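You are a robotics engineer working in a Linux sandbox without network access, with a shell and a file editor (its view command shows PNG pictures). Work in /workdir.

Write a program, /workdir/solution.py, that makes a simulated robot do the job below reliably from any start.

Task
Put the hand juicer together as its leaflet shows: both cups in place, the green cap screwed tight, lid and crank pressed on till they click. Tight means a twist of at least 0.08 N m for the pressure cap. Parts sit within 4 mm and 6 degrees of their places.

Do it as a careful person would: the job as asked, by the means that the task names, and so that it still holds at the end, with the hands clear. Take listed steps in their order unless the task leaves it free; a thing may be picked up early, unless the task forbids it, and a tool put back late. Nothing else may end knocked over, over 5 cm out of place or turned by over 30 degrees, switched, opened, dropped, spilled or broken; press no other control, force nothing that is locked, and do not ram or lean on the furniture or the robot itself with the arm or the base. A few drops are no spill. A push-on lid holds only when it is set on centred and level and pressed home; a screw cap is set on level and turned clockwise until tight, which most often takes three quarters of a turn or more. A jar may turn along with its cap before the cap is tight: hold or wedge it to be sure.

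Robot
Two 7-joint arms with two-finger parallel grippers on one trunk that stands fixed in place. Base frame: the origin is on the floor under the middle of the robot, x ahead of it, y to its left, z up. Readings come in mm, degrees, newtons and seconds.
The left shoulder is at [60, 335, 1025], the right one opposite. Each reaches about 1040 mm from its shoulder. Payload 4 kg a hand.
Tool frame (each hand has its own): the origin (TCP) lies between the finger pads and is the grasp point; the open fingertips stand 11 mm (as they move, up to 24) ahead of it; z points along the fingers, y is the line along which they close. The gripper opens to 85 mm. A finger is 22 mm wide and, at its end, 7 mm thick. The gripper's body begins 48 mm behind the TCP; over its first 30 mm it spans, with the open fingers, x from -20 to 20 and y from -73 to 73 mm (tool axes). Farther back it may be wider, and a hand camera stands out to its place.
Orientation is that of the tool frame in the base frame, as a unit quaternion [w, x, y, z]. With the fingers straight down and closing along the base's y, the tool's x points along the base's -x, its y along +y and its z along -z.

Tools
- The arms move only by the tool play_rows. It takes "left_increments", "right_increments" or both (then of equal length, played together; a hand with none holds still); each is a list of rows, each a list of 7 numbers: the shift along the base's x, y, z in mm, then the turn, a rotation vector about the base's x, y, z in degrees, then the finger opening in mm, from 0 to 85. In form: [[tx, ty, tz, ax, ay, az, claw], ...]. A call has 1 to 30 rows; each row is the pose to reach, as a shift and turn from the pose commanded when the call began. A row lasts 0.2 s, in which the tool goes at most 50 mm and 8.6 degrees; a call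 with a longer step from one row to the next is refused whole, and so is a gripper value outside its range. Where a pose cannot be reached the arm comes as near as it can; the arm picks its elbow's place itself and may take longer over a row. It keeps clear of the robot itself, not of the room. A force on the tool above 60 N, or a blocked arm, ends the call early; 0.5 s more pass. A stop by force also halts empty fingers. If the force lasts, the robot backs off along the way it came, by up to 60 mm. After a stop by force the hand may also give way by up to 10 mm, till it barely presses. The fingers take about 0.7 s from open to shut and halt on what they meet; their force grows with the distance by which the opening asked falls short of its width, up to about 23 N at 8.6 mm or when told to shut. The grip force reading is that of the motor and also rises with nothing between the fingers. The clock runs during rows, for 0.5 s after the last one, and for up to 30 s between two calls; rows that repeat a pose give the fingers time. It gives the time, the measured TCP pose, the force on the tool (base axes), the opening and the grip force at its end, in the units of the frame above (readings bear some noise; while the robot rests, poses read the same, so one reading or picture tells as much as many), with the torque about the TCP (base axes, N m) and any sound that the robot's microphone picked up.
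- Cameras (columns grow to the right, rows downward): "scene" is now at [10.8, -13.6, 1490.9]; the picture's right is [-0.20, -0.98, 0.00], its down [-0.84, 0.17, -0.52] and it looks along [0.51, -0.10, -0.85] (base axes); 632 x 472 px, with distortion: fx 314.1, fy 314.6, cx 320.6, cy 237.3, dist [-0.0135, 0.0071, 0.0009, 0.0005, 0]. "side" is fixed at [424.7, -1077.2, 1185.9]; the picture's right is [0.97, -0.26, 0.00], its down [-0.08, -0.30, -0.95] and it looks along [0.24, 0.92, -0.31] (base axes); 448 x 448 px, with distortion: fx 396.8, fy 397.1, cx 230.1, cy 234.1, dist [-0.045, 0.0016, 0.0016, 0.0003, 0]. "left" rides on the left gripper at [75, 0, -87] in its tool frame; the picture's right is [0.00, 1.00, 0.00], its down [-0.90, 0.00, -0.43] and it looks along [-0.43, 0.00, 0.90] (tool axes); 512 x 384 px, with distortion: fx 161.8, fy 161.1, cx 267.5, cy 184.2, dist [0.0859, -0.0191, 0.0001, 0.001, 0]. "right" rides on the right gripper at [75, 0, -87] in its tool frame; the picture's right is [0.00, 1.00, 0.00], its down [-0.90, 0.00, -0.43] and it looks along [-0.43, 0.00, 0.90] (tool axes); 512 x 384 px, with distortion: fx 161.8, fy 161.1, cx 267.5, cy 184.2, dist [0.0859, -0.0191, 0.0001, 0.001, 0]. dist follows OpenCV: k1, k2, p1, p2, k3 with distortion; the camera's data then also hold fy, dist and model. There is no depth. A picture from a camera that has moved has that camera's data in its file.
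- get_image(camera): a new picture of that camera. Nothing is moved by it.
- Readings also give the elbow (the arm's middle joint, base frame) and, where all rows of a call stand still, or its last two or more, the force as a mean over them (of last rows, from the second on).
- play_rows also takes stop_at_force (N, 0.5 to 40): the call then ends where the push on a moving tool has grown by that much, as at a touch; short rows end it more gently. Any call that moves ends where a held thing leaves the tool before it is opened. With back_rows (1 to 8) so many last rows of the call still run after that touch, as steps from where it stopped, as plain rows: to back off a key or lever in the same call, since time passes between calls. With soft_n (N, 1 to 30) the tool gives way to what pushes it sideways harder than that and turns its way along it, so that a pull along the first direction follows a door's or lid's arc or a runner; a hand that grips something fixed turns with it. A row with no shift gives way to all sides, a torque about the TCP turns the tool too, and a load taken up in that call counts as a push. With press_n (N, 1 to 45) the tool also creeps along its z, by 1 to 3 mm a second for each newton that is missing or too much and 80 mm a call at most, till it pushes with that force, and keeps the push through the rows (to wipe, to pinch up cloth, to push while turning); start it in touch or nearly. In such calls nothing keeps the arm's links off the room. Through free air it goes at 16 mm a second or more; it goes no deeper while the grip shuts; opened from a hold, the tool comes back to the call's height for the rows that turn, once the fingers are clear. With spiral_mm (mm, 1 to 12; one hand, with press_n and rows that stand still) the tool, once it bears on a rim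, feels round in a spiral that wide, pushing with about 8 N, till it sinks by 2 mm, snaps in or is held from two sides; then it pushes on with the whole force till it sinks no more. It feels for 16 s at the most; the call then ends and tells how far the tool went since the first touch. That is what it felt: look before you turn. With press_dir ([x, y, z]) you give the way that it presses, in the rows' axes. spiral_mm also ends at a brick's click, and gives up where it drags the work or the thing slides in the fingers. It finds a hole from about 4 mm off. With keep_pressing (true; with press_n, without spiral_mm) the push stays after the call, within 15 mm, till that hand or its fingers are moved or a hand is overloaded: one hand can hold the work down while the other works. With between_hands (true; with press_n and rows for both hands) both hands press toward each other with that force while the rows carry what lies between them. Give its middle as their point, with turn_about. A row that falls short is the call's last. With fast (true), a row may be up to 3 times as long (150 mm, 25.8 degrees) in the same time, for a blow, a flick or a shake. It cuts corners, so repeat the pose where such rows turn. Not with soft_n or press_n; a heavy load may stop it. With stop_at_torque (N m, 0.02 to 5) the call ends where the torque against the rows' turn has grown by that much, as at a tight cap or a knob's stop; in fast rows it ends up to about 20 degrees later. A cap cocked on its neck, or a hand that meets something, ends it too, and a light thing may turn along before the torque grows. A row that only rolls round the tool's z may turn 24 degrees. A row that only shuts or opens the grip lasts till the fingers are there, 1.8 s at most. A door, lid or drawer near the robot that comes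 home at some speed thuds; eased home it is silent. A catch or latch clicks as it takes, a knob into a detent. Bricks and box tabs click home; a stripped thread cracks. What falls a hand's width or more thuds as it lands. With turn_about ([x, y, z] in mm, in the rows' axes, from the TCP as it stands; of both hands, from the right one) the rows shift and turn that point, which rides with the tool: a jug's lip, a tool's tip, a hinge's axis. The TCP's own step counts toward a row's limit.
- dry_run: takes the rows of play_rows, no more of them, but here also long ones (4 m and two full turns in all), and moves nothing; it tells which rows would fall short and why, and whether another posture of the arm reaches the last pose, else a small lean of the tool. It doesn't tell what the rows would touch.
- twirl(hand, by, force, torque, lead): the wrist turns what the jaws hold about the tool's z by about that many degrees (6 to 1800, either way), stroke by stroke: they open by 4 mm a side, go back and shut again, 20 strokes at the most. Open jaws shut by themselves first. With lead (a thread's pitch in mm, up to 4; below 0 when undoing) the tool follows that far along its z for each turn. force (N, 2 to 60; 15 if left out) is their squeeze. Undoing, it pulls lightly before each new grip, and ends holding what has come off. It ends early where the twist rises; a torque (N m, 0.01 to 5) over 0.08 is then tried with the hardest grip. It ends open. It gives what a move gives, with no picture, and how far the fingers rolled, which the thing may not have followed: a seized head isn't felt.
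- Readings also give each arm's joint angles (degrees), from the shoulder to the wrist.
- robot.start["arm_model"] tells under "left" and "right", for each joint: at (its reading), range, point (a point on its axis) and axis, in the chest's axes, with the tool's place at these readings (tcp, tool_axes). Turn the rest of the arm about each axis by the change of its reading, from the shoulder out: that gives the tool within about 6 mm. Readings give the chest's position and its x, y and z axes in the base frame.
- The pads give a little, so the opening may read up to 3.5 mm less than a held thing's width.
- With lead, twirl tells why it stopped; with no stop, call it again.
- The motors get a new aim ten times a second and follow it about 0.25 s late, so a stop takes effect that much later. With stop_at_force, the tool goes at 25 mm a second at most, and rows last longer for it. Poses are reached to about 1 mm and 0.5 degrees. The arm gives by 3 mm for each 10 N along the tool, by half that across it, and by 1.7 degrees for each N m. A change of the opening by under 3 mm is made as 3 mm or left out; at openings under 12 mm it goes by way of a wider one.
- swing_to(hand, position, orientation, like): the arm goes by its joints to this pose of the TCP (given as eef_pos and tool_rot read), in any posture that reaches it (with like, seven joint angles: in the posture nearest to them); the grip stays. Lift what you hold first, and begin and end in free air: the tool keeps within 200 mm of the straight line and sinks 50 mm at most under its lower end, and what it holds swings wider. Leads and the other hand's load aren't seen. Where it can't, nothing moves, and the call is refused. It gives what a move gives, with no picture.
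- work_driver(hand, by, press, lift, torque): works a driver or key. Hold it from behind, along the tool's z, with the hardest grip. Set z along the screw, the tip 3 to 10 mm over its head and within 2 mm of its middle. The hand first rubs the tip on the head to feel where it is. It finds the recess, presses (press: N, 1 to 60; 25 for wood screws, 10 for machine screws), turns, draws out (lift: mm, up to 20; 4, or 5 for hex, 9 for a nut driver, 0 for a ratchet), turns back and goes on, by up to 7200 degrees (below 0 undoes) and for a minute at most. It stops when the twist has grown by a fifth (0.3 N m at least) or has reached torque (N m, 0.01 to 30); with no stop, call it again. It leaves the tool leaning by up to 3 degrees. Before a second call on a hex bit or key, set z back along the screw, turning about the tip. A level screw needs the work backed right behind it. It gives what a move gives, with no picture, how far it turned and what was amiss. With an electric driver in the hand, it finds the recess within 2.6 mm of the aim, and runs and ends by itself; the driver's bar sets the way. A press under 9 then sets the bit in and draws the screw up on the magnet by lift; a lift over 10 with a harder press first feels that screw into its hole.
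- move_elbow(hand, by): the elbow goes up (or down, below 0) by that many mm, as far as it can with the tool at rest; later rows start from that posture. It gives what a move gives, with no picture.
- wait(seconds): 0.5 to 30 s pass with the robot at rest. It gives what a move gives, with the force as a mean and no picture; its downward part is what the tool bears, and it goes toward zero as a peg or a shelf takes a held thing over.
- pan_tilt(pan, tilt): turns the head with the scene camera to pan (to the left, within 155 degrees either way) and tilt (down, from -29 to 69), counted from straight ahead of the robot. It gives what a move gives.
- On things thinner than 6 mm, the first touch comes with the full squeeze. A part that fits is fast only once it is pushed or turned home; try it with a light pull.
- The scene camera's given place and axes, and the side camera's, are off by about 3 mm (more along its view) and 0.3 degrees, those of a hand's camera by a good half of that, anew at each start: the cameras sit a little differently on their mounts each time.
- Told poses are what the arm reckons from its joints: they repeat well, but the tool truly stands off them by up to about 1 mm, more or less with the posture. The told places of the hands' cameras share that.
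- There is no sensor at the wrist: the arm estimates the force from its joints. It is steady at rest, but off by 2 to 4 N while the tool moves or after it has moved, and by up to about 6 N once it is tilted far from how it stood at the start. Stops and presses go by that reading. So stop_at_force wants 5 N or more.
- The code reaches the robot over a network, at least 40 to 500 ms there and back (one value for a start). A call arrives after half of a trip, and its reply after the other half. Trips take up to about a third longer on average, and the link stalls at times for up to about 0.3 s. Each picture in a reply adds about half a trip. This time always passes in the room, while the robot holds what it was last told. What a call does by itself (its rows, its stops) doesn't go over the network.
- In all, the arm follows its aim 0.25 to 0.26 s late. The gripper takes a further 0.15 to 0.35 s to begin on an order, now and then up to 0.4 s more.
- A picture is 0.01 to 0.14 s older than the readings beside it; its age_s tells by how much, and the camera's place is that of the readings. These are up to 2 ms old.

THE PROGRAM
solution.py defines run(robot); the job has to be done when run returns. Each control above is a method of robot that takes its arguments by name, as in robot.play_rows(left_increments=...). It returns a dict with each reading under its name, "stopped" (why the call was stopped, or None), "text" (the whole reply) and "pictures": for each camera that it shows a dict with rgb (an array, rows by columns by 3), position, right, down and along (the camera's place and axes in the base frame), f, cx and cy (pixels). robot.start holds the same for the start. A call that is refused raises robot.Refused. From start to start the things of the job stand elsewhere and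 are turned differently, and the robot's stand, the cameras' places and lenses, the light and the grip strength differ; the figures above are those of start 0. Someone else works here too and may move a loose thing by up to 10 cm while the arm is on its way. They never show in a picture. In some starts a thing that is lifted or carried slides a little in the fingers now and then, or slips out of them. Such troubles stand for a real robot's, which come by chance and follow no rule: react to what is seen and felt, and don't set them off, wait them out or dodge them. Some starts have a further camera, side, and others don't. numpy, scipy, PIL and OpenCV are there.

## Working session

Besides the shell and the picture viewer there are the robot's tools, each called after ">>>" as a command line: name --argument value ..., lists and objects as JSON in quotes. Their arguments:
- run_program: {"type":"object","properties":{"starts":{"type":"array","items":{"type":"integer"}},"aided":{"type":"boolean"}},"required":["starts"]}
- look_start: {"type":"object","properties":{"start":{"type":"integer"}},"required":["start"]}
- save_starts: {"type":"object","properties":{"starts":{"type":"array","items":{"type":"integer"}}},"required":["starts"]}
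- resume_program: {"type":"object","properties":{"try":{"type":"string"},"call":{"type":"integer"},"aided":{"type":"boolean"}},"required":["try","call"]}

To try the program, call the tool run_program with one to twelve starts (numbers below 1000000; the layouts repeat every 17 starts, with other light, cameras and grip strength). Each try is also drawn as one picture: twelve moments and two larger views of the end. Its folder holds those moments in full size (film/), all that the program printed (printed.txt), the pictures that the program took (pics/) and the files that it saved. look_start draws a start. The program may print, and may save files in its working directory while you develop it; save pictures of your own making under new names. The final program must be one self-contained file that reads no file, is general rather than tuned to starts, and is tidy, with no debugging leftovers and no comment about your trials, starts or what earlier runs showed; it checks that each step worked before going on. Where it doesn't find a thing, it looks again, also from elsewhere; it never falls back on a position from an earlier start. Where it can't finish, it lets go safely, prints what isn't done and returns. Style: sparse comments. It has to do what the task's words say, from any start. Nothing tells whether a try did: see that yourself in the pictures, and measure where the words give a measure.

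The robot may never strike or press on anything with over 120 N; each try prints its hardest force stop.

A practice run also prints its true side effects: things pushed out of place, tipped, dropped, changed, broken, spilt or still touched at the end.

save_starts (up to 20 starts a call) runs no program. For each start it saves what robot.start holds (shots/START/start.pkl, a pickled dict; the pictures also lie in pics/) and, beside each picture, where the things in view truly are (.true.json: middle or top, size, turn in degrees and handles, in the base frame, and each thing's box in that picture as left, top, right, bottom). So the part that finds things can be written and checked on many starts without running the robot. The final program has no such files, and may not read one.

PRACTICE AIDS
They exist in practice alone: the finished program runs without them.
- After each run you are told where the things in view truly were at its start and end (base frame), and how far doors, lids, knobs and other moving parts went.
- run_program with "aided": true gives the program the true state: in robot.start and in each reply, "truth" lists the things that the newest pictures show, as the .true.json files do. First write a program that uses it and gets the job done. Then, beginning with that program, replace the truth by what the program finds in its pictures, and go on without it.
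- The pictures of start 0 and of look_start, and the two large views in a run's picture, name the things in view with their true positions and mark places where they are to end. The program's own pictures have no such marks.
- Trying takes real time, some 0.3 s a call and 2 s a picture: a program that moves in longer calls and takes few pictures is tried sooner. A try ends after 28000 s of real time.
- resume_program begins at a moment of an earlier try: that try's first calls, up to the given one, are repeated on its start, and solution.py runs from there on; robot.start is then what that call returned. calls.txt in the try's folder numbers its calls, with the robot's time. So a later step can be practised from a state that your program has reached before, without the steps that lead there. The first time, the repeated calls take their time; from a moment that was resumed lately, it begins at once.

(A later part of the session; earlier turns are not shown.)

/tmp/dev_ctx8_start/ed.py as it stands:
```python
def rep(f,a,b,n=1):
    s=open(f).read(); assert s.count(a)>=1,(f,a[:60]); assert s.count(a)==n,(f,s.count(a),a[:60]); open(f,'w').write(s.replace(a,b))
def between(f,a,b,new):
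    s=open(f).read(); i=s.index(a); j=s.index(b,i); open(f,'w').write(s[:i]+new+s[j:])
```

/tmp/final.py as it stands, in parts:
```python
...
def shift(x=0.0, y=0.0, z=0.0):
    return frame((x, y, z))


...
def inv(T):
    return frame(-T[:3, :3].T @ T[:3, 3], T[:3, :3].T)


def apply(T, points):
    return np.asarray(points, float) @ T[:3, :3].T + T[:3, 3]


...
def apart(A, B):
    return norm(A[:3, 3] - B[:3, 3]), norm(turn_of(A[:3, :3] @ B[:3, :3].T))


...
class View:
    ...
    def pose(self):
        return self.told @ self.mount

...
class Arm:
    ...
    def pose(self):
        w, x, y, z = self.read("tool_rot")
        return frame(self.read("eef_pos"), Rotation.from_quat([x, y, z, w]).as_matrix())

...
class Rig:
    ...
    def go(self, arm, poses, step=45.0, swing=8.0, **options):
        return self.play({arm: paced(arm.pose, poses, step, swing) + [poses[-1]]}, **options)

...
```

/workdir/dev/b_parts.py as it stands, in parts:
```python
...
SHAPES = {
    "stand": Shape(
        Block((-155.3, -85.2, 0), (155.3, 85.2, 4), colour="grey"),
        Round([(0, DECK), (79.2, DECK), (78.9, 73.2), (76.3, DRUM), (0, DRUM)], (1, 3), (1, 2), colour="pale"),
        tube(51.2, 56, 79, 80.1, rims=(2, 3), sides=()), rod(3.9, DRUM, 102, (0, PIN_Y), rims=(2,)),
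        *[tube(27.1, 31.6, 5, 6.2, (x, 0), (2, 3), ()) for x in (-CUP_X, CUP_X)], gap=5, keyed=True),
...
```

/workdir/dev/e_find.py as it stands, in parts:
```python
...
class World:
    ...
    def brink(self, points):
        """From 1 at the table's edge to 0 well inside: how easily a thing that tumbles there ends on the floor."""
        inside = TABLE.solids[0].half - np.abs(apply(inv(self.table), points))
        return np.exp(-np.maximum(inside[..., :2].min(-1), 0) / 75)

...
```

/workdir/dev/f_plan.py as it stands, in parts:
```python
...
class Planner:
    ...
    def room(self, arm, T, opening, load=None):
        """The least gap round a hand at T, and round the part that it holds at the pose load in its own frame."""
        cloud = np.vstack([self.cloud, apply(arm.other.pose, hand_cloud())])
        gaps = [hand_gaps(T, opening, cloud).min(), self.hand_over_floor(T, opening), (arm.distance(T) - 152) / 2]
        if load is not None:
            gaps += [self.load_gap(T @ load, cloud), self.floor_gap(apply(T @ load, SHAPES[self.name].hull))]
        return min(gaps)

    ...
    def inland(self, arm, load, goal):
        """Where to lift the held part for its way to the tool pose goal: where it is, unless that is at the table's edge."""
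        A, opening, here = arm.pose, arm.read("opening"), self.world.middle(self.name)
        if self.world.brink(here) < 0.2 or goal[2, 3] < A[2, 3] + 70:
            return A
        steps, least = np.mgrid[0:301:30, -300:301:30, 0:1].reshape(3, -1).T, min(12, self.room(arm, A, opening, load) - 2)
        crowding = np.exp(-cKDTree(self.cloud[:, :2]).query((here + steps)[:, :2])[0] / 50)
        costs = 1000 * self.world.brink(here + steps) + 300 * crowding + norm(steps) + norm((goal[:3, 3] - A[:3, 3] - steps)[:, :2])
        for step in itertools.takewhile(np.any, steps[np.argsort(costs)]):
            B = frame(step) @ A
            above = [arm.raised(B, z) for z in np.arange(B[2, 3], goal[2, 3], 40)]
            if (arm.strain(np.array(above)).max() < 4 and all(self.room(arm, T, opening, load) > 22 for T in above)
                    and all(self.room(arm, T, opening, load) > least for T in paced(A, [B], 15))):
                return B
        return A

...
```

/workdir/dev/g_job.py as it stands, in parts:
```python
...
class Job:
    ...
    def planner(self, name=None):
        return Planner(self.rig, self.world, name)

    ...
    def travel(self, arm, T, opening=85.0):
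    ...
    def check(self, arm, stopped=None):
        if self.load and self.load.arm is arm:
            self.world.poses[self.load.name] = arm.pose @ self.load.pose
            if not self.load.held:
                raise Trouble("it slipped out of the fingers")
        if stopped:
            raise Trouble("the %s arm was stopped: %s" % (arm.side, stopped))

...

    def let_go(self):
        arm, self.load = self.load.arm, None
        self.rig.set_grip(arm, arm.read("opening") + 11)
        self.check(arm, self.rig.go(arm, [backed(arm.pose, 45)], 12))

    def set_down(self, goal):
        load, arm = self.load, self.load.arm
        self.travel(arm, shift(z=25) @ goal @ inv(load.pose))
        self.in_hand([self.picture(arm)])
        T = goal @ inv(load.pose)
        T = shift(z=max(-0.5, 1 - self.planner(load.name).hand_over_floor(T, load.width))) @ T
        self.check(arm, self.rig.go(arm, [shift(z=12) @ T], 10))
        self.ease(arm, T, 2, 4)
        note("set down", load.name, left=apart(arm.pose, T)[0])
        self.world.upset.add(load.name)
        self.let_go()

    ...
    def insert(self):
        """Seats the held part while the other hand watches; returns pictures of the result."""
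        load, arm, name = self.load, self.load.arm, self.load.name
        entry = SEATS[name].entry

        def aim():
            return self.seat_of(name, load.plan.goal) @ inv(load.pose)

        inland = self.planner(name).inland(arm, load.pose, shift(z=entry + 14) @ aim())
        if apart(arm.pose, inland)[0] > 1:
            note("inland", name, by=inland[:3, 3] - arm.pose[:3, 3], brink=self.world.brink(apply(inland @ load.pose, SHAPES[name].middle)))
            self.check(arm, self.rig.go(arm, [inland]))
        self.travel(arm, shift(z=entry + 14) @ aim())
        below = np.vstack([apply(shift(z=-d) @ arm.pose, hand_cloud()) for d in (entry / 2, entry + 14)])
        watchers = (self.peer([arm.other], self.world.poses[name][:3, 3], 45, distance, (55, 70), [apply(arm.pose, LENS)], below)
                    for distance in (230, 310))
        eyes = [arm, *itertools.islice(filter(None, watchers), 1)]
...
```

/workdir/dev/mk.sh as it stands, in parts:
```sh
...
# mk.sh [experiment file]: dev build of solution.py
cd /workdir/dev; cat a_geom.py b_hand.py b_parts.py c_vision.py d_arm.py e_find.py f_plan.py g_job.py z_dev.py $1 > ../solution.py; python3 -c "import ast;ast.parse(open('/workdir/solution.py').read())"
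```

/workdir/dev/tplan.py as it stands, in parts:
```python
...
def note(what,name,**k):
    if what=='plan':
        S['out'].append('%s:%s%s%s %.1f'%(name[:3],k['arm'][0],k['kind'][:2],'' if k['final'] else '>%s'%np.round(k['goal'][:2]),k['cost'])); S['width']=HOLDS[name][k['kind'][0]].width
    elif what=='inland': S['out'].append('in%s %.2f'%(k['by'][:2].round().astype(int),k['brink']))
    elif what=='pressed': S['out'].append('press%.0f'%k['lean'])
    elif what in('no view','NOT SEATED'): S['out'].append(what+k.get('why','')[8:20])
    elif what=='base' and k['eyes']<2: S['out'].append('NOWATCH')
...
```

View /workdir/pics/s.png

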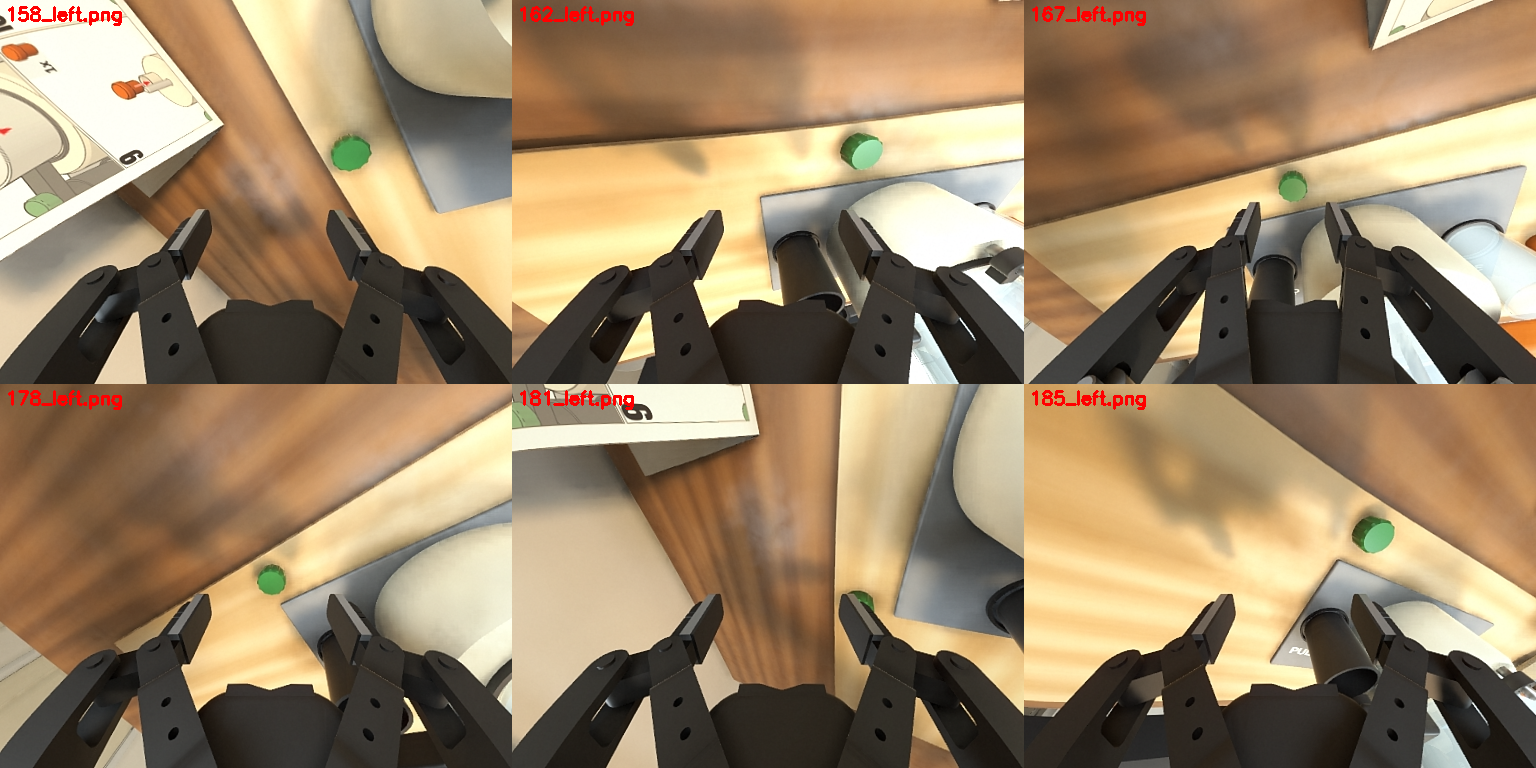

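```bash
cd /workdir/dev; cat > t.py <<'EOF'
from ed import *
f='f_plan.py'
rep(f,'''        """Where to lift the held part for its way to the tool pose goal: where it is, unless that is at the table's edge."""
''','''        """Where the held part should begin to rise and turn for the tool pose goal: not at the table's edge."""
''')
rep(f,'''        if self.world.brink(here) < 0.2 or goal[2, 3] < A[2, 3] + 70:
''','''        if self.world.brink(here) < 0.2:
''')
rep(f,'min(12, self.room(arm, A, opening, load) - 2)','min(9, self.room(arm, A, opening, load) - 2)')
rep(f,'''np.arange(B[2, 3], goal[2, 3], 40)]''','''np.arange(B[2, 3] + 20, max(goal[2, 3], B[2, 3] + 30), 40)]''')
f='g_job.py'
between(f,'''        inland = self.planner(name).inland(''','''        below = ''','''        self.bring(shift(z=entry + 14) @ aim())
''')
rep(f,'''        self.travel(arm, shift(z=25) @ goal @ inv(load.pose))
''','''        self.bring(shift(z=25) @ goal @ inv(load.pose))
''')
rep(f,'''    def let_go(self):
''','''    def bring(self, T):
        """Carries the held part to the tool pose T, first of all away from the table's edge."""
        load, arm = self.load, self.load.arm
        inland = self.planner(load.name).inland(arm, load.pose, T)
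        if apart(arm.pose, inland)[0] > 1:
            note("inland", load.name, by=inland[:3, 3] - arm.pose[:3, 3], brink=self.world.brink(apply(inland @ load.pose, SHAPES[load.name].middle)))
            self.check(arm, self.rig.go(arm, [inland]))
        self.travel(arm, T)

    def let_go(self):
''')
EOF
python3 t.py; ./mk.sh; time python3 tplan.py 2>&1 | cut -c1-420
```

```text
0: pul:l(0, 0) 0.0, in[150  30] 0.07, jui:r(0, 0) 0.0, in[90  0] 0.07, bow:l(0, 12) 2.1, cap:l(0, 16) 1.8, sea:r(0, 0) 0.0, in[120 150] 0.07, str:r(2, 68)>[ 724. -348.] 18.3, str:r(0, 0) 1.2, aug:r(0, 8) 0.8, in[150  90] 0.07, lid:r(0, 12) 1.4, press0, pus:r(0, 8) 1.9, in[180 -60] 0.05, cra:r(0, 45)>[ 681. -395.] 7.4, in[  90 -270] 0.16, cra:r(0, 8) 1.0, press8 | 526s sim, 34s cpu
1: pul:l(0, 0) 0.0, in[90 30] 0.10, jui:r(0, 8) 0.8, bow:l(0, 12) 1.7, cap:l(0, 16) 1.9, sea:l(0, 8) 2.3, str:r(1, 90)>[ 724. -346.] 12.0, str:r(0, -20) 10.5, aug:r(0, 8) 1.1, in[60 30] 0.21, lid:r(0, -20) 3.0, press8, pus:r(0, 12) 2.4, cra:l(1, -55)>[626. 199.] 8.1, in[120 270] 0.09, cra:l(0, 16) 2.5, press8 | 537s sim, 44s cpu
2: pul:r(0, 0) 0.4, jui:r(0, 0) 0.0, bow:l(0, 8) 1.4, cap:l(0, 8) 0.8, sea:r(0, 0) 0.5, in[60 30] 0.14, str:r(0, 0) 1.2, aug:r(0, 0) 0.6, in[150  90] 0.07, lid:r(0, 8) 1.0, press0, pus:r(0, 8) 4.9, cra:l(1, 90)>[565. 250.] 11.2, cra:l(1, 45)>[489. 197.] 4.2, cra:r(0, 0) 1.7, press0 | 528s sim, 31s cpu
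3: pul:l(0, -12) 1.3, in[180   0] 0.06, jui:r(0, 110)>[ 573. -376.] 8.6, jui:r(0, -24) 8.6, bow:l(0, 0) 0.1, cap:l(0, 90)>[509. 228.] 7.7, cap:l(0, -24) 6.0, sea:r(0, 0) 0.0, str:r(1, 70)>[ 556. -315.] 9.5, str:r(0, 16) 7.8, aug:r(0, 0) 0.0, lid:r(0, 0) 0.0, press0, pus:r(0, 0) 0.9, in[ 120 -180] 0.08, cra:r(1, 70)>[ 607. -284.] 10.5, in[ 30 -30] 0.28, cra:r(0, 0) 0.2, press0 | 575s sim, 49s cpu
4: pul:l(0, 0) 0.2, jui:r(0, 0) 0.3, in[120  30] 0.11, bow:l(0, 0) 0.0, cap:l(0, 0) 0.0, sea:l(0, 0) 0.0, str:r(2, 62)>[ 584. -136.] 6.7, str:r(0, 0) 1.6, aug:l(0, 0) 0.7, lid:r(0, -12) 2.2, press0, pus:l(0, 0) 0.8, cra:l(1, -55)>[525. 381.] 5.6, cra:l(0, 0) 0.2, press0 | 555s sim, 34s cpu
5: pul:l(0, 0) 0.0, in[60  0] 0.18, jui:r(0, 0) 0.0, bow:l(0, 8) 1.2, cap:l(0, 0) 0.0, sea:r(0, 0) 0.4, in[120 120] 0.12, str:r(0, 0) 1.2, aug:r(0, 8) 0.9, in[150  30] 0.05, lid:r(0, 12) 1.8, press8, pus:r(0, 12) 2.3, in[150 -90] 0.05, cra:r(1, -90)>[ 633. -318.] 11.8, in[  30 -210] 0.27, cra:r(1, -45)>[ 700. -319.] 2.7, cra:r(0, 8) 1.0, press8 | 526s sim, 30s cpu
6: pul:l(0, 0) 0.0, jui:r(0, 0) 0.0, bow:l(0, 0) 0.0, cap:l(0, 0) 0.0, sea:r(0, 24) 11.2, in[ 60 -30] 0.20, str:r(0, 0) 1.6, aug:l(0, 0) 0.1, in[150 -90] 0.06, lid:r(0, 8) 2.4, press0, pus:r(0, 8) 2.6, in[150  90] 0.04, cra:l(0, -16) 10.1, press0 | 496s sim, 28s cpu
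7: pul:l(0, 0) 0.0, in[120  30] 0.06, jui:r(0, 0) 0.3, in[180 -30] 0.03, bow:l(0, 8) 1.6, cap:r(0, 0) 0.0, sea:r(0, 0) 0.0, in[120 150] 0.10, str:r(0, 0) 1.2, aug:r(0, 0) 0.0, in[ 90 120] 0.12, lid:r(0, 0) 0.0, press0, pus:r(0, 0) 0.8, cra:l(1, -125)>[511. 154.] 10.8, in[120 120] 0.14, cra:l(1, 35)>[465. 156.] 4.3, cra:r(0, 0) 0.9, press0 | 533s sim, 31s cpu
8: pul:l(0, 0) 0.2, in[120  30] 0.07, jui:r(0, -125)>[ 547. -192.] 9.6, in[120  30] 0.19, jui:r(0, -24) 5.2, bow:l(0, 0) 0.0, cap:l(0, 0) 0.0, sea:l(0, 0) 0.2, in[ 90 120] 0.09, str:r(0, 0) 1.2, aug:r(0, 8) 1.0, in[120 150] 0.05, lid:r(0, 8) 2.1, press0, pus:l(0, 0) 1.0, cra:r(0, 45)>[ 638. -257.] 6.8, in[ 180 -180] 0.03, cra:r(0, 0) 1.1, press0 | 544s sim, 41s cpu
9: pul:l(0, 0) 0.1, in[150 -90] 0.08, jui:r(0, 0) 0.0, in[ 60 -30] 0.12, bow:l(0, 0) 0.5, cap:l(0, 0) 0.1, in[120 -90] 0.06, sea:r(0, 0) 0.4, in[150  90] 0.06, str:r(0, 0) 1.2, aug:r(0, 0) 0.1, in[90 90] 0.06, lid:r(0, 8) 1.4, press0, pus:r(0, 8) 1.8, cra:r(0, 0) 0.2, press0 | 478s sim, 19s cpu
10: pul:l(0, 0) 0.3, in[150   0] 0.07, jui:r(0, 0) 0.1, in[120 -90] 0.06, bow:l(0, 0) 0.1, cap:l(0, 0) 0.1, sea:r(0, -8) 1.8, in[180  90] 0.06, str:r(0, 0) 1.2, aug:r(0, 0) 0.1, in[150  90] 0.05, lid:r(0, 8) 0.8, press0, pus:r(0, 0) 1.0, cra:l(1, -110)>[536. 249.] 11.4, in[150 300] 0.10, cra:l(1, 45)>[529. 271.] 2.9, cra:l(0, 0) 0.5, press0 | 566s sim, 33s cpu
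11: pul:l(0, 0) 0.7, in[90 60] 0.10, jui:r(0, 0) 0.0, bow:l(0, 0) 0.1, cap:l(0, 0) 0.2, sea:r(0, 0) 0.5, in[90 90] 0.10, str:l(1, 70)>[481. 246.] 8.6, str:l(0, 8) 4.1, aug:r(0, 0) 0.0, lid:r(0, 0) 0.0, press0, pus:r(0, 0) 1.0, cra:l(1, -45)>[509. 237.] 4.3, in[120 240] 0.08, cra:l(0, 0) 0.3, press0 | 540s sim, 31s cpu
12: cap:r(1, 16)>[ 803. -237.] 8.0, pul:l(0, 0) 0.0, in[60  0] 0.11, jui:r(0, 0) 0.0, in[30  0] 0.21, bow:l(0, 8) 1.1, cap:r(0, 20) 3.0, sea:l(0, 8) 1.4, in[ 60 -30] 0.19, str:r(0, 8) 3.1, aug:r(0, 16) 1.8, in[150  60] 0.05, lid:r(0, 20) 2.9, press16, pus:l(0, 20) 3.5, cra:r(1, 62)>[ 793. -294.] 8.1, in[ 150 -150] 0.07, cra:r(0, 16) 1.8, press16 | 545s sim, 38s cpu
13: pul:r(0, 12) 2.1, jui:l(0, 8) 2.2, in[30 90] 0.18, bow:l(0, 8) 1.0, cap:r(0, 8) 2.0, sea:l(0, 8) 1.5, in[ 90 -60] 0.10, str:r(0, 0) 1.6, aug:r(0, 12) 1.5, lid:r(0, 8) 1.0, press8, pus:l(0, 8) 2.1, in[ 120 -120] 0.11, cra:l(1, -55)>[429.  52.] 5.2, cra:r(0, 12) 1.7, press16 | 519s sim, 22s cpu
14: pul:l(0, 110)>[683. 324.] 8.6, pul:l(0, 45)>[663. 291.] 2.2, pul:l(0, 0) 0.0, jui:r(0, 0) 0.0, in[150   0] 0.03, bow:l(0, 0) 0.0, cap:l(0, -70)>[584. 258.] 9.5, cap:l(0, -24) 5.9, sea:r(0, 0) 0.4, str:r(0, 0) 1.2, aug:r(0, 8) 1.3, in[150  90] 0.04, lid:r(0, 16) 2.7, press0, pus:l(0, 8) 1.9, in[120 150] 0.05, cra:r(1, 62)>[ 688. -250.] 8.0, in[ 120 -300] 0.07, cra:r(0, 8) 1.2, press8 | 607s sim, 44s cpu
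15: pul:l(0, 0) 0.0, in[30 90] 0.27, jui:r(0, 0) 0.0, bow:l(0, 0) 0.0, cap:l(0, -8) 0.8, in[210  90] 0.03, sea:l(0, 0) 0.0, str:r(0, 0) 1.2, aug:r(0, 0) 0.2, in[150 -30] 0.06, lid:r(0, -8) 1.9, press0, pus:l(0, 0) 1.2, in[ 150 -150] 0.05, cra:l(1, 90)>[616. 281.] 11.8, cra:l(1, -45)>[591. 285.] 2.4, cra:l(0, 0) 0.2, press0 | 538s sim, 32s cpu
16: pul:l(0, 0) 0.1, in[ 60 -60] 0.21, jui:r(0, 0) 0.0, in[30  0] 0.24, bow:l(0, 0) 0.0, cap:l(0, 0) 0.0, sea:l(0, 0) 0.1, str:r(0, 8) 3.9, aug:l(0, 0) 0.5, lid:r(0, 24) 4.5, press0, pus:l(0, 8) 3.5, in[180  90] 0.03, cra:l(1, 45)>[598. 367.] 3.8, cra:l(0, 0) 0.2, press0 | 525s sim, 22s cpu
real	4m53.136s
user	9m13.657s
sys	0m0.821s
```

>>> run_program --starts '[199,200,201,202,203,204,207,208,211,212,213,214]' --aided true

```text
start 199: the program ran to its end; ended at 964 s after 571 calls; force stops 0; side effects: ju crank is still touched; picture: runs/041_start199/film.png
truly, at the start (base frame, mm): juicer stand middle [681.0, -8.0, 804.0], turned -90.0 degrees; juice cup middle [519.0, -185.0, 784.0], turned -67.0 degrees; juicer bowl middle [690.0, 390.0, 792.0], turned -72.0 degrees; seal ring middle [498.0, 126.0, 756.0], turned -3.0 degrees; auger middle [510.0, -300.0, 823.0], turned -148.0 degrees; strainer middle [670.0, -229.0, 788.0], turned 81.0 degrees; pulp cup middle [540.0, 191.0, 784.0], turned -90.0 degrees; pusher middle [668.0, 196.0, 773.0], turned -76.0 degrees; juicer lid middle [692.0, -387.0, 779.0], turned -43.0 degrees; crank middle [479.0, -76.0, 759.0], turned -161.0 degrees; pressure cap middle [803.0, -38.0, 761.0], turned -14.0 degrees; juicer board middle [661.0, -8.0, 748.0], turned -90.0 degrees
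truly, at the end (base frame, mm): juicer stand middle [681.0, -8.0, 804.0], turned -90.0 degrees; juice cup middle [682.0, -125.0, 790.0], turned -81.0 degrees; juicer bowl middle [691.0, -7.0, 872.0], turned -90.0 degrees; seal ring middle [681.0, -8.0, 841.0], turned 101.0 degrees; auger middle [681.0, -7.0, 921.0], turned 167.0 degrees; strainer middle [681.0, -8.0, 882.0], turned 124.0 degrees; pulp cup middle [681.0, 111.0, 790.0], turned -29.0 degrees; pusher middle [717.0, -7.0, 949.0], turned 28.0 degrees; juicer lid middle [681.0, -7.0, 928.0], turned -89.0 degrees; crank middle [428.0, -514.0, 1010.0], turned 152.0 degrees; pressure cap middle [682.0, 97.0, 865.0], turned 92.0 degrees; kitchen cloth middle [688.0, -711.0, 763.0], its own corners [[656.0, -807.0, 746.0], [730.0, -779.0, 741.0], [699.0, -630.0, 741.0], [580.0, -682.0, 741.0]], 24% lying open
done 9; [501] crank: the right arm did not get there. [507] crank: the right arm did not get there. [510] crank: the robot refused a move: it found no way there; nothing moved. [515] crank: the robot refused a move: it found no way there; nothing moved. [520] crank: the robot refused a move: it found no way there; nothing moved. [525] crank: the robot refused a move: it found no way there; nothing moved.

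start 200: the program ran to its end; ended at 1027 s after 519 calls; force stops 0; side effects: none; picture: runs/041_start200/film.png
truly, at the start (base frame, mm): juicer stand middle [665.0, -21.0, 804.0], turned 92.0 degrees; juice cup middle [432.0, -236.0, 784.0], turned 108.0 degrees; juicer bowl middle [536.0, 362.0, 792.0], turned -162.0 degrees; seal ring middle [416.0, 113.0, 756.0], turned -89.0 degrees; auger middle [515.0, -58.0, 823.0], turned -49.0 degrees; strainer middle [629.0, -291.0, 788.0], turned -3.0 degrees; pulp cup middle [583.0, 203.0, 784.0], turned -46.0 degrees; pusher middle [377.0, 183.0, 773.0], turned 48.0 degrees; juicer lid middle [563.0, -435.0, 775.0], turned -3.0 degrees; crank middle [518.0, -174.0, 765.0], turned -57.0 degrees; pressure cap middle [505.0, 228.0, 761.0], turned -96.0 degrees; juicer board middle [537.0, 4.0, 748.0], turned -89.0 degrees
truly, at the end (base frame, mm): juicer stand middle [665.0, -21.0, 804.0], turned 92.0 degrees; juice cup middle [661.0, 96.0, 790.0], turned 50.0 degrees; juicer bowl middle [656.0, -22.0, 872.0], turned 91.0 degrees; seal ring middle [666.0, -22.0, 841.0], turned 29.0 degrees; auger middle [666.0, -22.0, 921.0], turned 28.0 degrees; strainer middle [666.0, -22.0, 882.0], turned 118.0 degrees; pulp cup middle [669.0, -140.0, 790.0], turned -30.0 degrees; pusher middle [631.0, -23.0, 947.0], turned 169.0 degrees; juicer lid middle [666.0, -22.0, 927.0], turned 90.0 degrees; crank middle [699.0, -23.0, 995.0], turned 89.0 degrees; pressure cap middle [668.0, -126.0, 865.0], turned 103.0 degrees; kitchen cloth middle [587.0, -761.0, 763.0], its own corners [[556.0, -857.0, 746.0], [629.0, -829.0, 741.0], [599.0, -681.0, 741.0], [480.0, -732.0, 741.0]], 24% lying open
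done 10;

start 201: the program ran to its end; ended at 998 s after 654 calls; force stops 0; side effects: none; picture: runs/041_start201/film.png
truly, at the start (base frame, mm): juicer stand middle [619.0, 19.0, 804.0], turned -87.0 degrees; juice cup middle [494.0, -175.0, 784.0], turned 10.0 degrees; juicer bowl middle [527.0, 362.0, 792.0], turned -156.0 degrees; seal ring middle [576.0, -183.0, 756.0], turned 11.0 degrees; auger middle [477.0, -331.0, 823.0], turned -176.0 degrees; strainer middle [732.0, -237.0, 788.0], turned 75.0 degrees; pulp cup middle [817.0, 229.0, 767.0], turned -83.0 degrees; pusher middle [485.0, 110.0, 773.0], turned 76.0 degrees; juicer lid middle [634.0, -389.0, 779.0], turned 99.0 degrees; crank middle [460.0, 56.0, 763.0], turned -162.0 degrees; pressure cap middle [783.0, 66.0, 755.0], turned -77.0 degrees; juicer board middle [599.0, 18.0, 748.0], turned -87.0 degrees
truly, at the end (base frame, mm): juicer stand middle [619.0, 19.0, 804.0], turned -87.0 degrees; juice cup middle [625.0, -100.0, 790.0], turned -2.0 degrees; juicer bowl middle [628.0, 19.0, 872.0], turned -87.0 degrees; seal ring middle [618.0, 19.0, 841.0], turned -76.0 degrees; auger middle [618.0, 18.0, 921.0], turned 157.0 degrees; strainer middle [618.0, 19.0, 882.0], turned 154.0 degrees; pulp cup middle [612.0, 137.0, 790.0], turned -122.0 degrees; pusher middle [653.0, 19.0, 949.0], turned -163.0 degrees; juicer lid middle [618.0, 18.0, 928.0], turned -88.0 degrees; crank middle [585.0, 16.0, 995.0], turned -86.0 degrees; pressure cap middle [612.0, 123.0, 865.0], turned -60.0 degrees; kitchen cloth middle [638.0, -761.0, 763.0], its own corners [[606.0, -857.0, 746.0], [680.0, -829.0, 741.0], [649.0, -680.0, 741.0], [530.0, -732.0, 741.0]], 24%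 lying open
done 10;

start 202: the program ran to its end; ended at 968 s after 558 calls; force stops 0; side effects: none; picture: runs/041_start202/film.png
truly, at the start (base frame, mm): juicer stand middle [549.0, 12.0, 804.0], turned -89.0 degrees; juice cup middle [498.0, -201.0, 784.0], turned 102.0 degrees; juicer bowl middle [479.0, 340.0, 792.0], turned -165.0 degrees; seal ring middle [505.0, 200.0, 756.0], turned 94.0 degrees; auger middle [399.0, -191.0, 823.0], turned 118.0 degrees; strainer middle [660.0, -306.0, 788.0], turned -89.0 degrees; pulp cup middle [400.0, -3.0, 784.0], turned 15.0 degrees; pusher middle [401.0, -80.0, 773.0], turned -98.0 degrees; juicer lid middle [504.0, -342.0, 779.0], turned 144.0 degrees; crank middle [677.0, 3.0, 765.0], turned 146.0 degrees; pressure cap middle [380.0, 171.0, 761.0], turned 88.0 degrees; juicer board middle [529.0, 11.0, 748.0], turned -89.0 degrees
truly, at the end (base frame, mm): juicer stand middle [549.0, 12.0, 804.0], turned -89.0 degrees; juice cup middle [553.0, -105.0, 790.0], turned -123.0 degrees; juicer bowl middle [560.0, 12.0, 872.0], turned -88.0 degrees; seal ring middle [550.0, 12.0, 841.0], turned 88.0 degrees; auger middle [550.0, 12.0, 921.0], turned 119.0 degrees; strainer middle [550.0, 12.0, 882.0], turned 47.0 degrees; pulp cup middle [546.0, 130.0, 790.0], turned 106.0 degrees; pusher middle [585.0, 13.0, 947.0], turned -78.0 degrees; juicer lid middle [550.0, 12.0, 927.0], turned -88.0 degrees; crank middle [517.0, 12.0, 995.0], turned -91.0 degrees; pressure cap middle [547.0, 116.0, 865.0], turned 0.0 degrees; kitchen cloth middle [588.0, -661.0, 763.0], its own corners [[556.0, -757.0, 746.0], [629.0, -729.0, 741.0], [599.0, -580.0, 741.0], [480.0, -632.0, 741.0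]], 24% lying open
done 10;

start 203: the program ran to its end; ended at 917 s after 493 calls; force stops 0; side effects: none; picture: runs/041_start203/film.png
truly, at the start (base frame, mm): juicer stand middle [611.0, 114.0, 804.0], turned -89.0 degrees; juice cup middle [462.0, -47.0, 784.0], turned 61.0 degrees; juicer bowl middle [549.0, 505.0, 792.0], turned -139.0 degrees; seal ring middle [463.0, 180.0, 756.0], turned 65.0 degrees; auger middle [552.0, -104.0, 823.0], turned 15.0 degrees; strainer middle [738.0, -139.0, 788.0], turned -132.0 degrees; pulp cup middle [440.0, 312.0, 784.0], turned -16.0 degrees; pusher middle [470.0, -251.0, 773.0], turned 36.0 degrees; juicer lid middle [615.0, -318.0, 776.0], turned -175.0 degrees; crank middle [549.0, 309.0, 765.0], turned -142.0 degrees; pressure cap middle [733.0, 314.0, 761.0], turned 154.0 degrees; juicer board middle [591.0, 113.0, 748.0], turned -89.0 degrees
truly, at the end (base frame, mm): juicer stand middle [611.0, 114.0, 804.0], turned -89.0 degrees; juice cup middle [612.0, -5.0, 790.0], turned 150.0 degrees; juicer bowl middle [620.0, 115.0, 872.0], turned -91.0 degrees; seal ring middle [610.0, 115.0, 841.0], turned 77.0 degrees; auger middle [610.0, 116.0, 921.0], turned 28.0 degrees; strainer middle [610.0, 115.0, 882.0], turned -43.0 degrees; pulp cup middle [609.0, 232.0, 790.0], turned 45.0 degrees; pusher middle [645.0, 116.0, 947.0], turned 143.0 degrees; juicer lid middle [610.0, 116.0, 927.0], turned -90.0 degrees; crank middle [577.0, 117.0, 995.0], turned -92.0 degrees; pressure cap middle [611.0, 220.0, 865.0], turned 154.0 degrees; kitchen cloth middle [637.0, -661.0, 763.0], its own corners [[606.0, -757.0, 746.0], [679.0, -729.0, 741.0], [649.0, -581.0, 741.0], [530.0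, -632.0, 741.0]], 24% lying open
done 10;

start 204: the program ran to its end; ended at 1129 s after 670 calls; force stops 0; side effects: none; picture: runs/041_start204/film.png
truly, at the start (base frame, mm): juicer stand middle [650.0, -94.0, 804.0], turned -91.0 degrees; juice cup middle [547.0, -334.0, 784.0], turned -165.0 degrees; juicer bowl middle [745.0, 275.0, 792.0], turned -17.0 degrees; seal ring middle [512.0, -7.0, 756.0], turned -4.0 degrees; auger middle [486.0, -423.0, 823.0], turned -156.0 degrees; strainer middle [825.0, -375.0, 781.0], turned 2.0 degrees; pulp cup middle [487.0, 117.0, 784.0], turned -12.0 degrees; pusher middle [477.0, -260.0, 773.0], turned 78.0 degrees; juicer lid middle [649.0, -479.0, 779.0], turned -80.0 degrees; crank middle [483.0, -103.0, 764.0], turned 121.0 degrees; pressure cap middle [796.0, 55.0, 761.0], turned 175.0 degrees; juicer board middle [630.0, -94.0, 748.0], turned -91.0 degrees
truly, at the end (base frame, mm): juicer stand middle [650.0, -94.0, 804.0], turned -91.0 degrees; juice cup middle [647.0, -211.0, 790.0], turned -166.0 degrees; juicer bowl middle [660.0, -95.0, 872.0], turned -92.0 degrees; seal ring middle [650.0, -95.0, 841.0], turned -97.0 degrees; auger middle [650.0, -95.0, 921.0], turned -50.0 degrees; strainer middle [649.0, -95.0, 882.0], turned 178.0 degrees; pulp cup middle [655.0, 24.0, 790.0], turned 45.0 degrees; pusher middle [685.0, -96.0, 949.0], turned -29.0 degrees; juicer lid middle [650.0, -95.0, 928.0], turned -92.0 degrees; crank middle [617.0, -94.0, 995.0], turned -93.0 degrees; pressure cap middle [653.0, 9.0, 865.0], turned 98.0 degrees
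done 10; [131] bowl: it slipped out of the fingers. [488] lid: it slipped out of the fingers.

start 207: the program ran to its end; ended at 1232 s after 691 calls; force stops 0; side effects: none; picture: runs/041_start207/film.png
truly, at the start (base frame, mm): juicer stand middle [494.0, -13.0, 804.0], turned -90.0 degrees; juice cup middle [708.0, -153.0, 767.0], turned 105.0 degrees; juicer bowl middle [498.0, 339.0, 792.0], turned -170.0 degrees; seal ring middle [665.0, -77.0, 744.0], turned 115.0 degrees; auger middle [492.0, -234.0, 823.0], turned 161.0 degrees; strainer middle [707.0, -286.0, 775.0], turned -109.0 degrees; pulp cup middle [313.0, 196.0, 784.0], turned -157.0 degrees; pusher middle [353.0, -72.0, 773.0], turned 121.0 degrees; juicer lid middle [430.0, -432.0, 778.0], turned -132.0 degrees; crank middle [349.0, 60.0, 765.0], turned -64.0 degrees; pressure cap middle [661.0, 158.0, 755.0], turned -93.0 degrees; juicer board middle [474.0, -13.0, 748.0], turned -90.0 degrees; juicer leaflet middle [853.0, -239.0, 873.0], turned -89.0 degrees
truly, at the end (base frame, mm): juicer stand middle [494.0, -13.0, 804.0], turned -90.0 degrees; juice cup middle [494.0, -131.0, 790.0], turned 104.0 degrees; juicer bowl middle [503.0, -13.0, 872.0], turned -90.0 degrees; seal ring middle [493.0, -13.0, 841.0], turned 109.0 degrees; auger middle [493.0, -12.0, 921.0], turned -68.0 degrees; strainer middle [493.0, -13.0, 882.0], turned -158.0 degrees; pulp cup middle [494.0, 104.0, 790.0], turned 130.0 degrees; pusher middle [528.0, -13.0, 947.0], turned -5.0 degrees; juicer lid middle [493.0, -13.0, 927.0], turned -90.0 degrees; crank middle [460.0, -13.0, 995.0], turned -90.0 degrees; pressure cap middle [494.0, 91.0, 865.0], turned 88.0 degrees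; kitchen cloth middle [538.0, -761.0, 763.0], its own corners [[506.0, -857.0, 746.0], [580.0, -829.0, 741.0], [549.0, -680.0, 741.0], [430.0, -732.0, 741.0]], 24% lying open
done 10; [509] pusher: it slipped out of the fingers. [627] crank: it slipped out of the fingers.

start 208: the program ran to its end; ended at 875 s after 552 calls; force stops 0; side effects: none; picture: runs/041_start208/film.png
truly, at the start (base frame, mm): juicer stand middle [509.0, 94.0, 804.0], turned -91.0 degrees; juice cup middle [330.0, -91.0, 784.0], turned 81.0 degrees; juicer bowl middle [556.0, 502.0, 792.0], turned 3.0 degrees; seal ring middle [377.0, -5.0, 756.0], turned -1.0 degrees; auger middle [412.0, -158.0, 823.0], turned 8.0 degrees; strainer middle [704.0, -171.0, 775.0], turned 57.0 degrees; pulp cup middle [426.0, 302.0, 784.0], turned -107.0 degrees; pusher middle [651.0, 144.0, 773.0], turned -59.0 degrees; juicer lid middle [536.0, -277.0, 779.0], turned 162.0 degrees; crank middle [660.0, 47.0, 758.0], turned -21.0 degrees; pressure cap middle [563.0, 361.0, 761.0], turned -47.0 degrees; juicer board middle [489.0, 94.0, 748.0], turned -91.0 degrees
truly, at the end (base frame, mm): juicer stand middle [509.0, 94.0, 804.0], turned -91.0 degrees; juice cup middle [506.0, -24.0, 790.0], turned -11.0 degrees; juicer bowl middle [519.0, 94.0, 872.0], turned -92.0 degrees; seal ring middle [509.0, 94.0, 841.0], turned 132.0 degrees; auger middle [509.0, 95.0, 921.0], turned 126.0 degrees; strainer middle [509.0, 95.0, 882.0], turned 103.0 degrees; pulp cup middle [512.0, 211.0, 790.0], turned -49.0 degrees; pusher middle [544.0, 93.0, 947.0], turned 15.0 degrees; juicer lid middle [509.0, 94.0, 927.0], turned -91.0 degrees; crank middle [476.0, 95.0, 995.0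], turned -90.0 degrees; pressure cap middle [512.0, 198.0, 865.0], turned -47.0 degrees; kitchen cloth middle [537.0, -661.0, 763.0], its own corners [[506.0, -757.0, 746.0], [579.0, -729.0, 741.0], [549.0, -581.0, 741.0], [430.0, -632.0, 741.0]], 24% lying open
done 10;

start 211: the program ran to its end; ended at 840 s after 529 calls; force stops 0; side effects: none; picture: runs/041_start211/film.png
truly, at the start (base frame, mm): juicer stand middle [569.0, -112.0, 804.0], turned -88.0 degrees; juice cup middle [407.0, -256.0, 784.0], turned -63.0 degrees; juicer bowl middle [552.0, 279.0, 792.0], turned -62.0 degrees; seal ring middle [388.0, -24.0, 756.0], turned 69.0 degrees; auger middle [401.0, -424.0, 823.0], turned 137.0 degrees; strainer middle [702.0, -376.0, 788.0], turned -113.0 degrees; pulp cup middle [421.0, 83.0, 784.0], turned -88.0 degrees; pusher middle [463.0, -507.0, 773.0], turned 160.0 degrees; juicer lid middle [553.0, -381.0, 779.0], turned -2.0 degrees; crank middle [362.0, 67.0, 757.0], turned -170.0 degrees; pressure cap middle [709.0, -132.0, 761.0], turned 116.0 degrees; juicer board middle [549.0, -113.0, 748.0], turned -88.0 degrees; juicer leaflet middle [910.0, -401.0, 873.0], turned -88.0 degrees
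truly, at the end (base frame, mm): juicer stand middle [569.0, -112.0, 804.0], turned -88.0 degrees; juice cup middle [572.0, -230.0, 790.0], turned -77.0 degrees; juicer bowl middle [580.0, -111.0, 872.0], turned -87.0 degrees; seal ring middle [569.0, -112.0, 841.0], turned 91.0 degrees; auger middle [570.0, -112.0, 921.0], turned 155.0 degrees; strainer middle [570.0, -112.0, 882.0], turned 174.0 degrees; pulp cup middle [564.0, 6.0, 790.0], turned 5.0 degrees; pusher middle [604.0, -110.0, 949.0], turned -61.0 degrees; juicer lid middle [569.0, -112.0, 928.0], turned -85.0 degrees; crank middle [537.0, -114.0, 995.0], turned -85.0 degrees; pressure cap middle [564.0, -8.0, 865.0], turned 104.0 degrees
done 10;

start 212: the program ran to its end; ended at 1106 s after 548 calls; force stops 0; side effects: none; picture: runs/041_start212/film.png
truly, at the start (base frame, mm): juicer stand middle [572.0, 29.0, 804.0], turned -86.0 degrees; juice cup middle [342.0, -253.0, 767.0], turned -86.0 degrees; juicer bowl middle [465.0, 365.0, 792.0], turned 16.0 degrees; seal ring middle [425.0, 130.0, 756.0], turned -86.0 degrees; auger middle [447.0, -369.0, 823.0], turned 123.0 degrees; strainer middle [660.0, -186.0, 788.0], turned -86.0 degrees; pulp cup middle [420.0, 220.0, 784.0], turned -86.0 degrees; pusher middle [693.0, 93.0, 773.0], turned 169.0 degrees; juicer lid middle [642.0, -352.0, 779.0], turned 151.0 degrees; crank middle [409.0, -50.0, 764.0], turned 127.0 degrees; pressure cap middle [607.0, 242.0, 761.0], turned -10.0 degrees; juicer board middle [552.0, 28.0, 748.0], turned -86.0 degrees
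truly, at the end (base frame, mm): juicer stand middle [572.0, 29.0, 804.0], turned -86.0 degrees; juice cup middle [579.0, -87.0, 790.0], turned 67.0 degrees; juicer bowl middle [582.0, 28.0, 872.0], turned -86.0 degrees; seal ring middle [572.0, 28.0, 841.0], turned -68.0 degrees; auger middle [572.0, 27.0, 921.0], turned 111.0 degrees; strainer middle [571.0, 28.0, 882.0], turned 53.0 degrees; pulp cup middle [564.0, 147.0, 790.0], turned -8.0 degrees; pusher middle [607.0, 30.0, 949.0], turned -142.0 degrees; juicer lid middle [572.0, 27.0, 928.0], turned -87.0 degrees; crank middle [539.0, 26.0, 995.0], turned -88.0 degrees; pressure cap middle [565.0, 131.0, 865.0], turned 10.0 degrees; kitchen cloth middle [588.0, -661.0, 763.0], its own corners [[556.0, -757.0, 746.0], [629.0, -729.0, 741.0], [599.0, -580.0, 741.0], [480.0, -632.0, 741.0]], 24% lying open
done 10;

start 213: the program ran to its end; ended at 780 s after 462 calls; force stops 0; side effects: none; picture: runs/041_start213/film.png
truly, at the start (base frame, mm): juicer stand middle [588.0, -52.0, 804.0], turned -90.0 degrees; juice cup middle [485.0, -260.0, 784.0], turned 165.0 degrees; juicer bowl middle [590.0, 324.0, 792.0], turned -89.0 degrees; seal ring middle [447.0, 94.0, 756.0], turned -26.0 degrees; auger middle [504.0, -386.0, 823.0], turned 139.0 degrees; strainer middle [664.0, -272.0, 788.0], turned -90.0 degrees; pulp cup middle [428.0, 230.0, 784.0], turned 58.0 degrees; pusher middle [747.0, -182.0, 761.0], turned 111.0 degrees; juicer lid middle [662.0, -416.0, 779.0], turned 143.0 degrees; crank middle [448.0, -46.0, 773.0], turned 0.0 degrees; pressure cap middle [479.0, 315.0, 761.0], turned 62.0 degrees; juicer board middle [568.0, -52.0, 748.0], turned -90.0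 degrees
truly, at the end (base frame, mm): juicer stand middle [588.0, -52.0, 804.0], turned -90.0 degrees; juice cup middle [588.0, -170.0, 790.0], turned 150.0 degrees; juicer bowl middle [597.0, -53.0, 872.0], turned -89.0 degrees; seal ring middle [587.0, -53.0, 841.0], turned -9.0 degrees; auger middle [587.0, -53.0, 921.0], turned -86.0 degrees; strainer middle [587.0, -53.0, 882.0], turned -73.0 degrees; pulp cup middle [588.0, 66.0, 790.0], turned 133.0 degrees; pusher middle [622.0, -52.0, 947.0], turned -129.0 degrees; juicer lid middle [587.0, -53.0, 927.0], turned -89.0 degrees; crank middle [554.0, -54.0, 995.0], turned -90.0 degrees; pressure cap middle [585.0, 51.0, 865.0], turned 78.0 degrees; kitchen cloth middle [637.0, -761.0, 763.0], its own corners [[606.0, -857.0, 746.0], [679.0, -829.0, 741.0], [649.0, -681.0, 741.0], [530.0, -732.0, 741.0]], 24% lying open
done 10;

start 214: the program ran to its end; ended at 998 s after 531 calls; force stops 0; side effects: none; picture: runs/041_start214/film.png
truly, at the start (base frame, mm): juicer stand middle [564.0, -19.0, 804.0], turned -90.0 degrees; juice cup middle [425.0, -219.0, 784.0], turned -90.0 degrees; juicer bowl middle [579.0, 374.0, 792.0], turned 78.0 degrees; seal ring middle [366.0, 103.0, 752.0], turned -108.0 degrees; auger middle [417.0, -390.0, 823.0], turned -36.0 degrees; strainer middle [707.0, -289.0, 788.0], turned -7.0 degrees; pulp cup middle [389.0, 190.0, 784.0], turned 114.0 degrees; pusher middle [540.0, -215.0, 773.0], turned -81.0 degrees; juicer lid middle [591.0, -440.0, 777.0], turned -90.0 degrees; crank middle [358.0, -13.0, 758.0], turned -165.0 degrees; pressure cap middle [686.0, 42.0, 761.0], turned 110.0 degrees; juicer board middle [544.0, -19.0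, 748.0], turned -90.0 degrees
truly, at the end (base frame, mm): juicer stand middle [564.0, -19.0, 804.0], turned -90.0 degrees; juice cup middle [565.0, -137.0, 790.0], turned 45.0 degrees; juicer bowl middle [574.0, -18.0, 872.0], turned -91.0 degrees; seal ring middle [564.0, -17.0, 841.0], turned -35.0 degrees; auger middle [563.0, -18.0, 921.0], turned 98.0 degrees; strainer middle [564.0, -18.0, 882.0], turned 83.0 degrees; pulp cup middle [564.0, 100.0, 790.0], turned -171.0 degrees; pusher middle [599.0, -17.0, 947.0], turned 9.0 degrees; juicer lid middle [564.0, -18.0, 927.0], turned -90.0 degrees; crank middle [530.0, -19.0, 995.0], turned -89.0 degrees; pressure cap middle [565.0, 86.0, 865.0], turned 21.0 degrees; kitchen cloth middle [588.0, -761.0, 763.0], its own corners [[556.0, -857.0, 746.0], [630.0, -829.0, 741.0], [599.0, -680.0, 741.0], [480.0, -732.0, 741.0]], 24% lying open
done 10;
```

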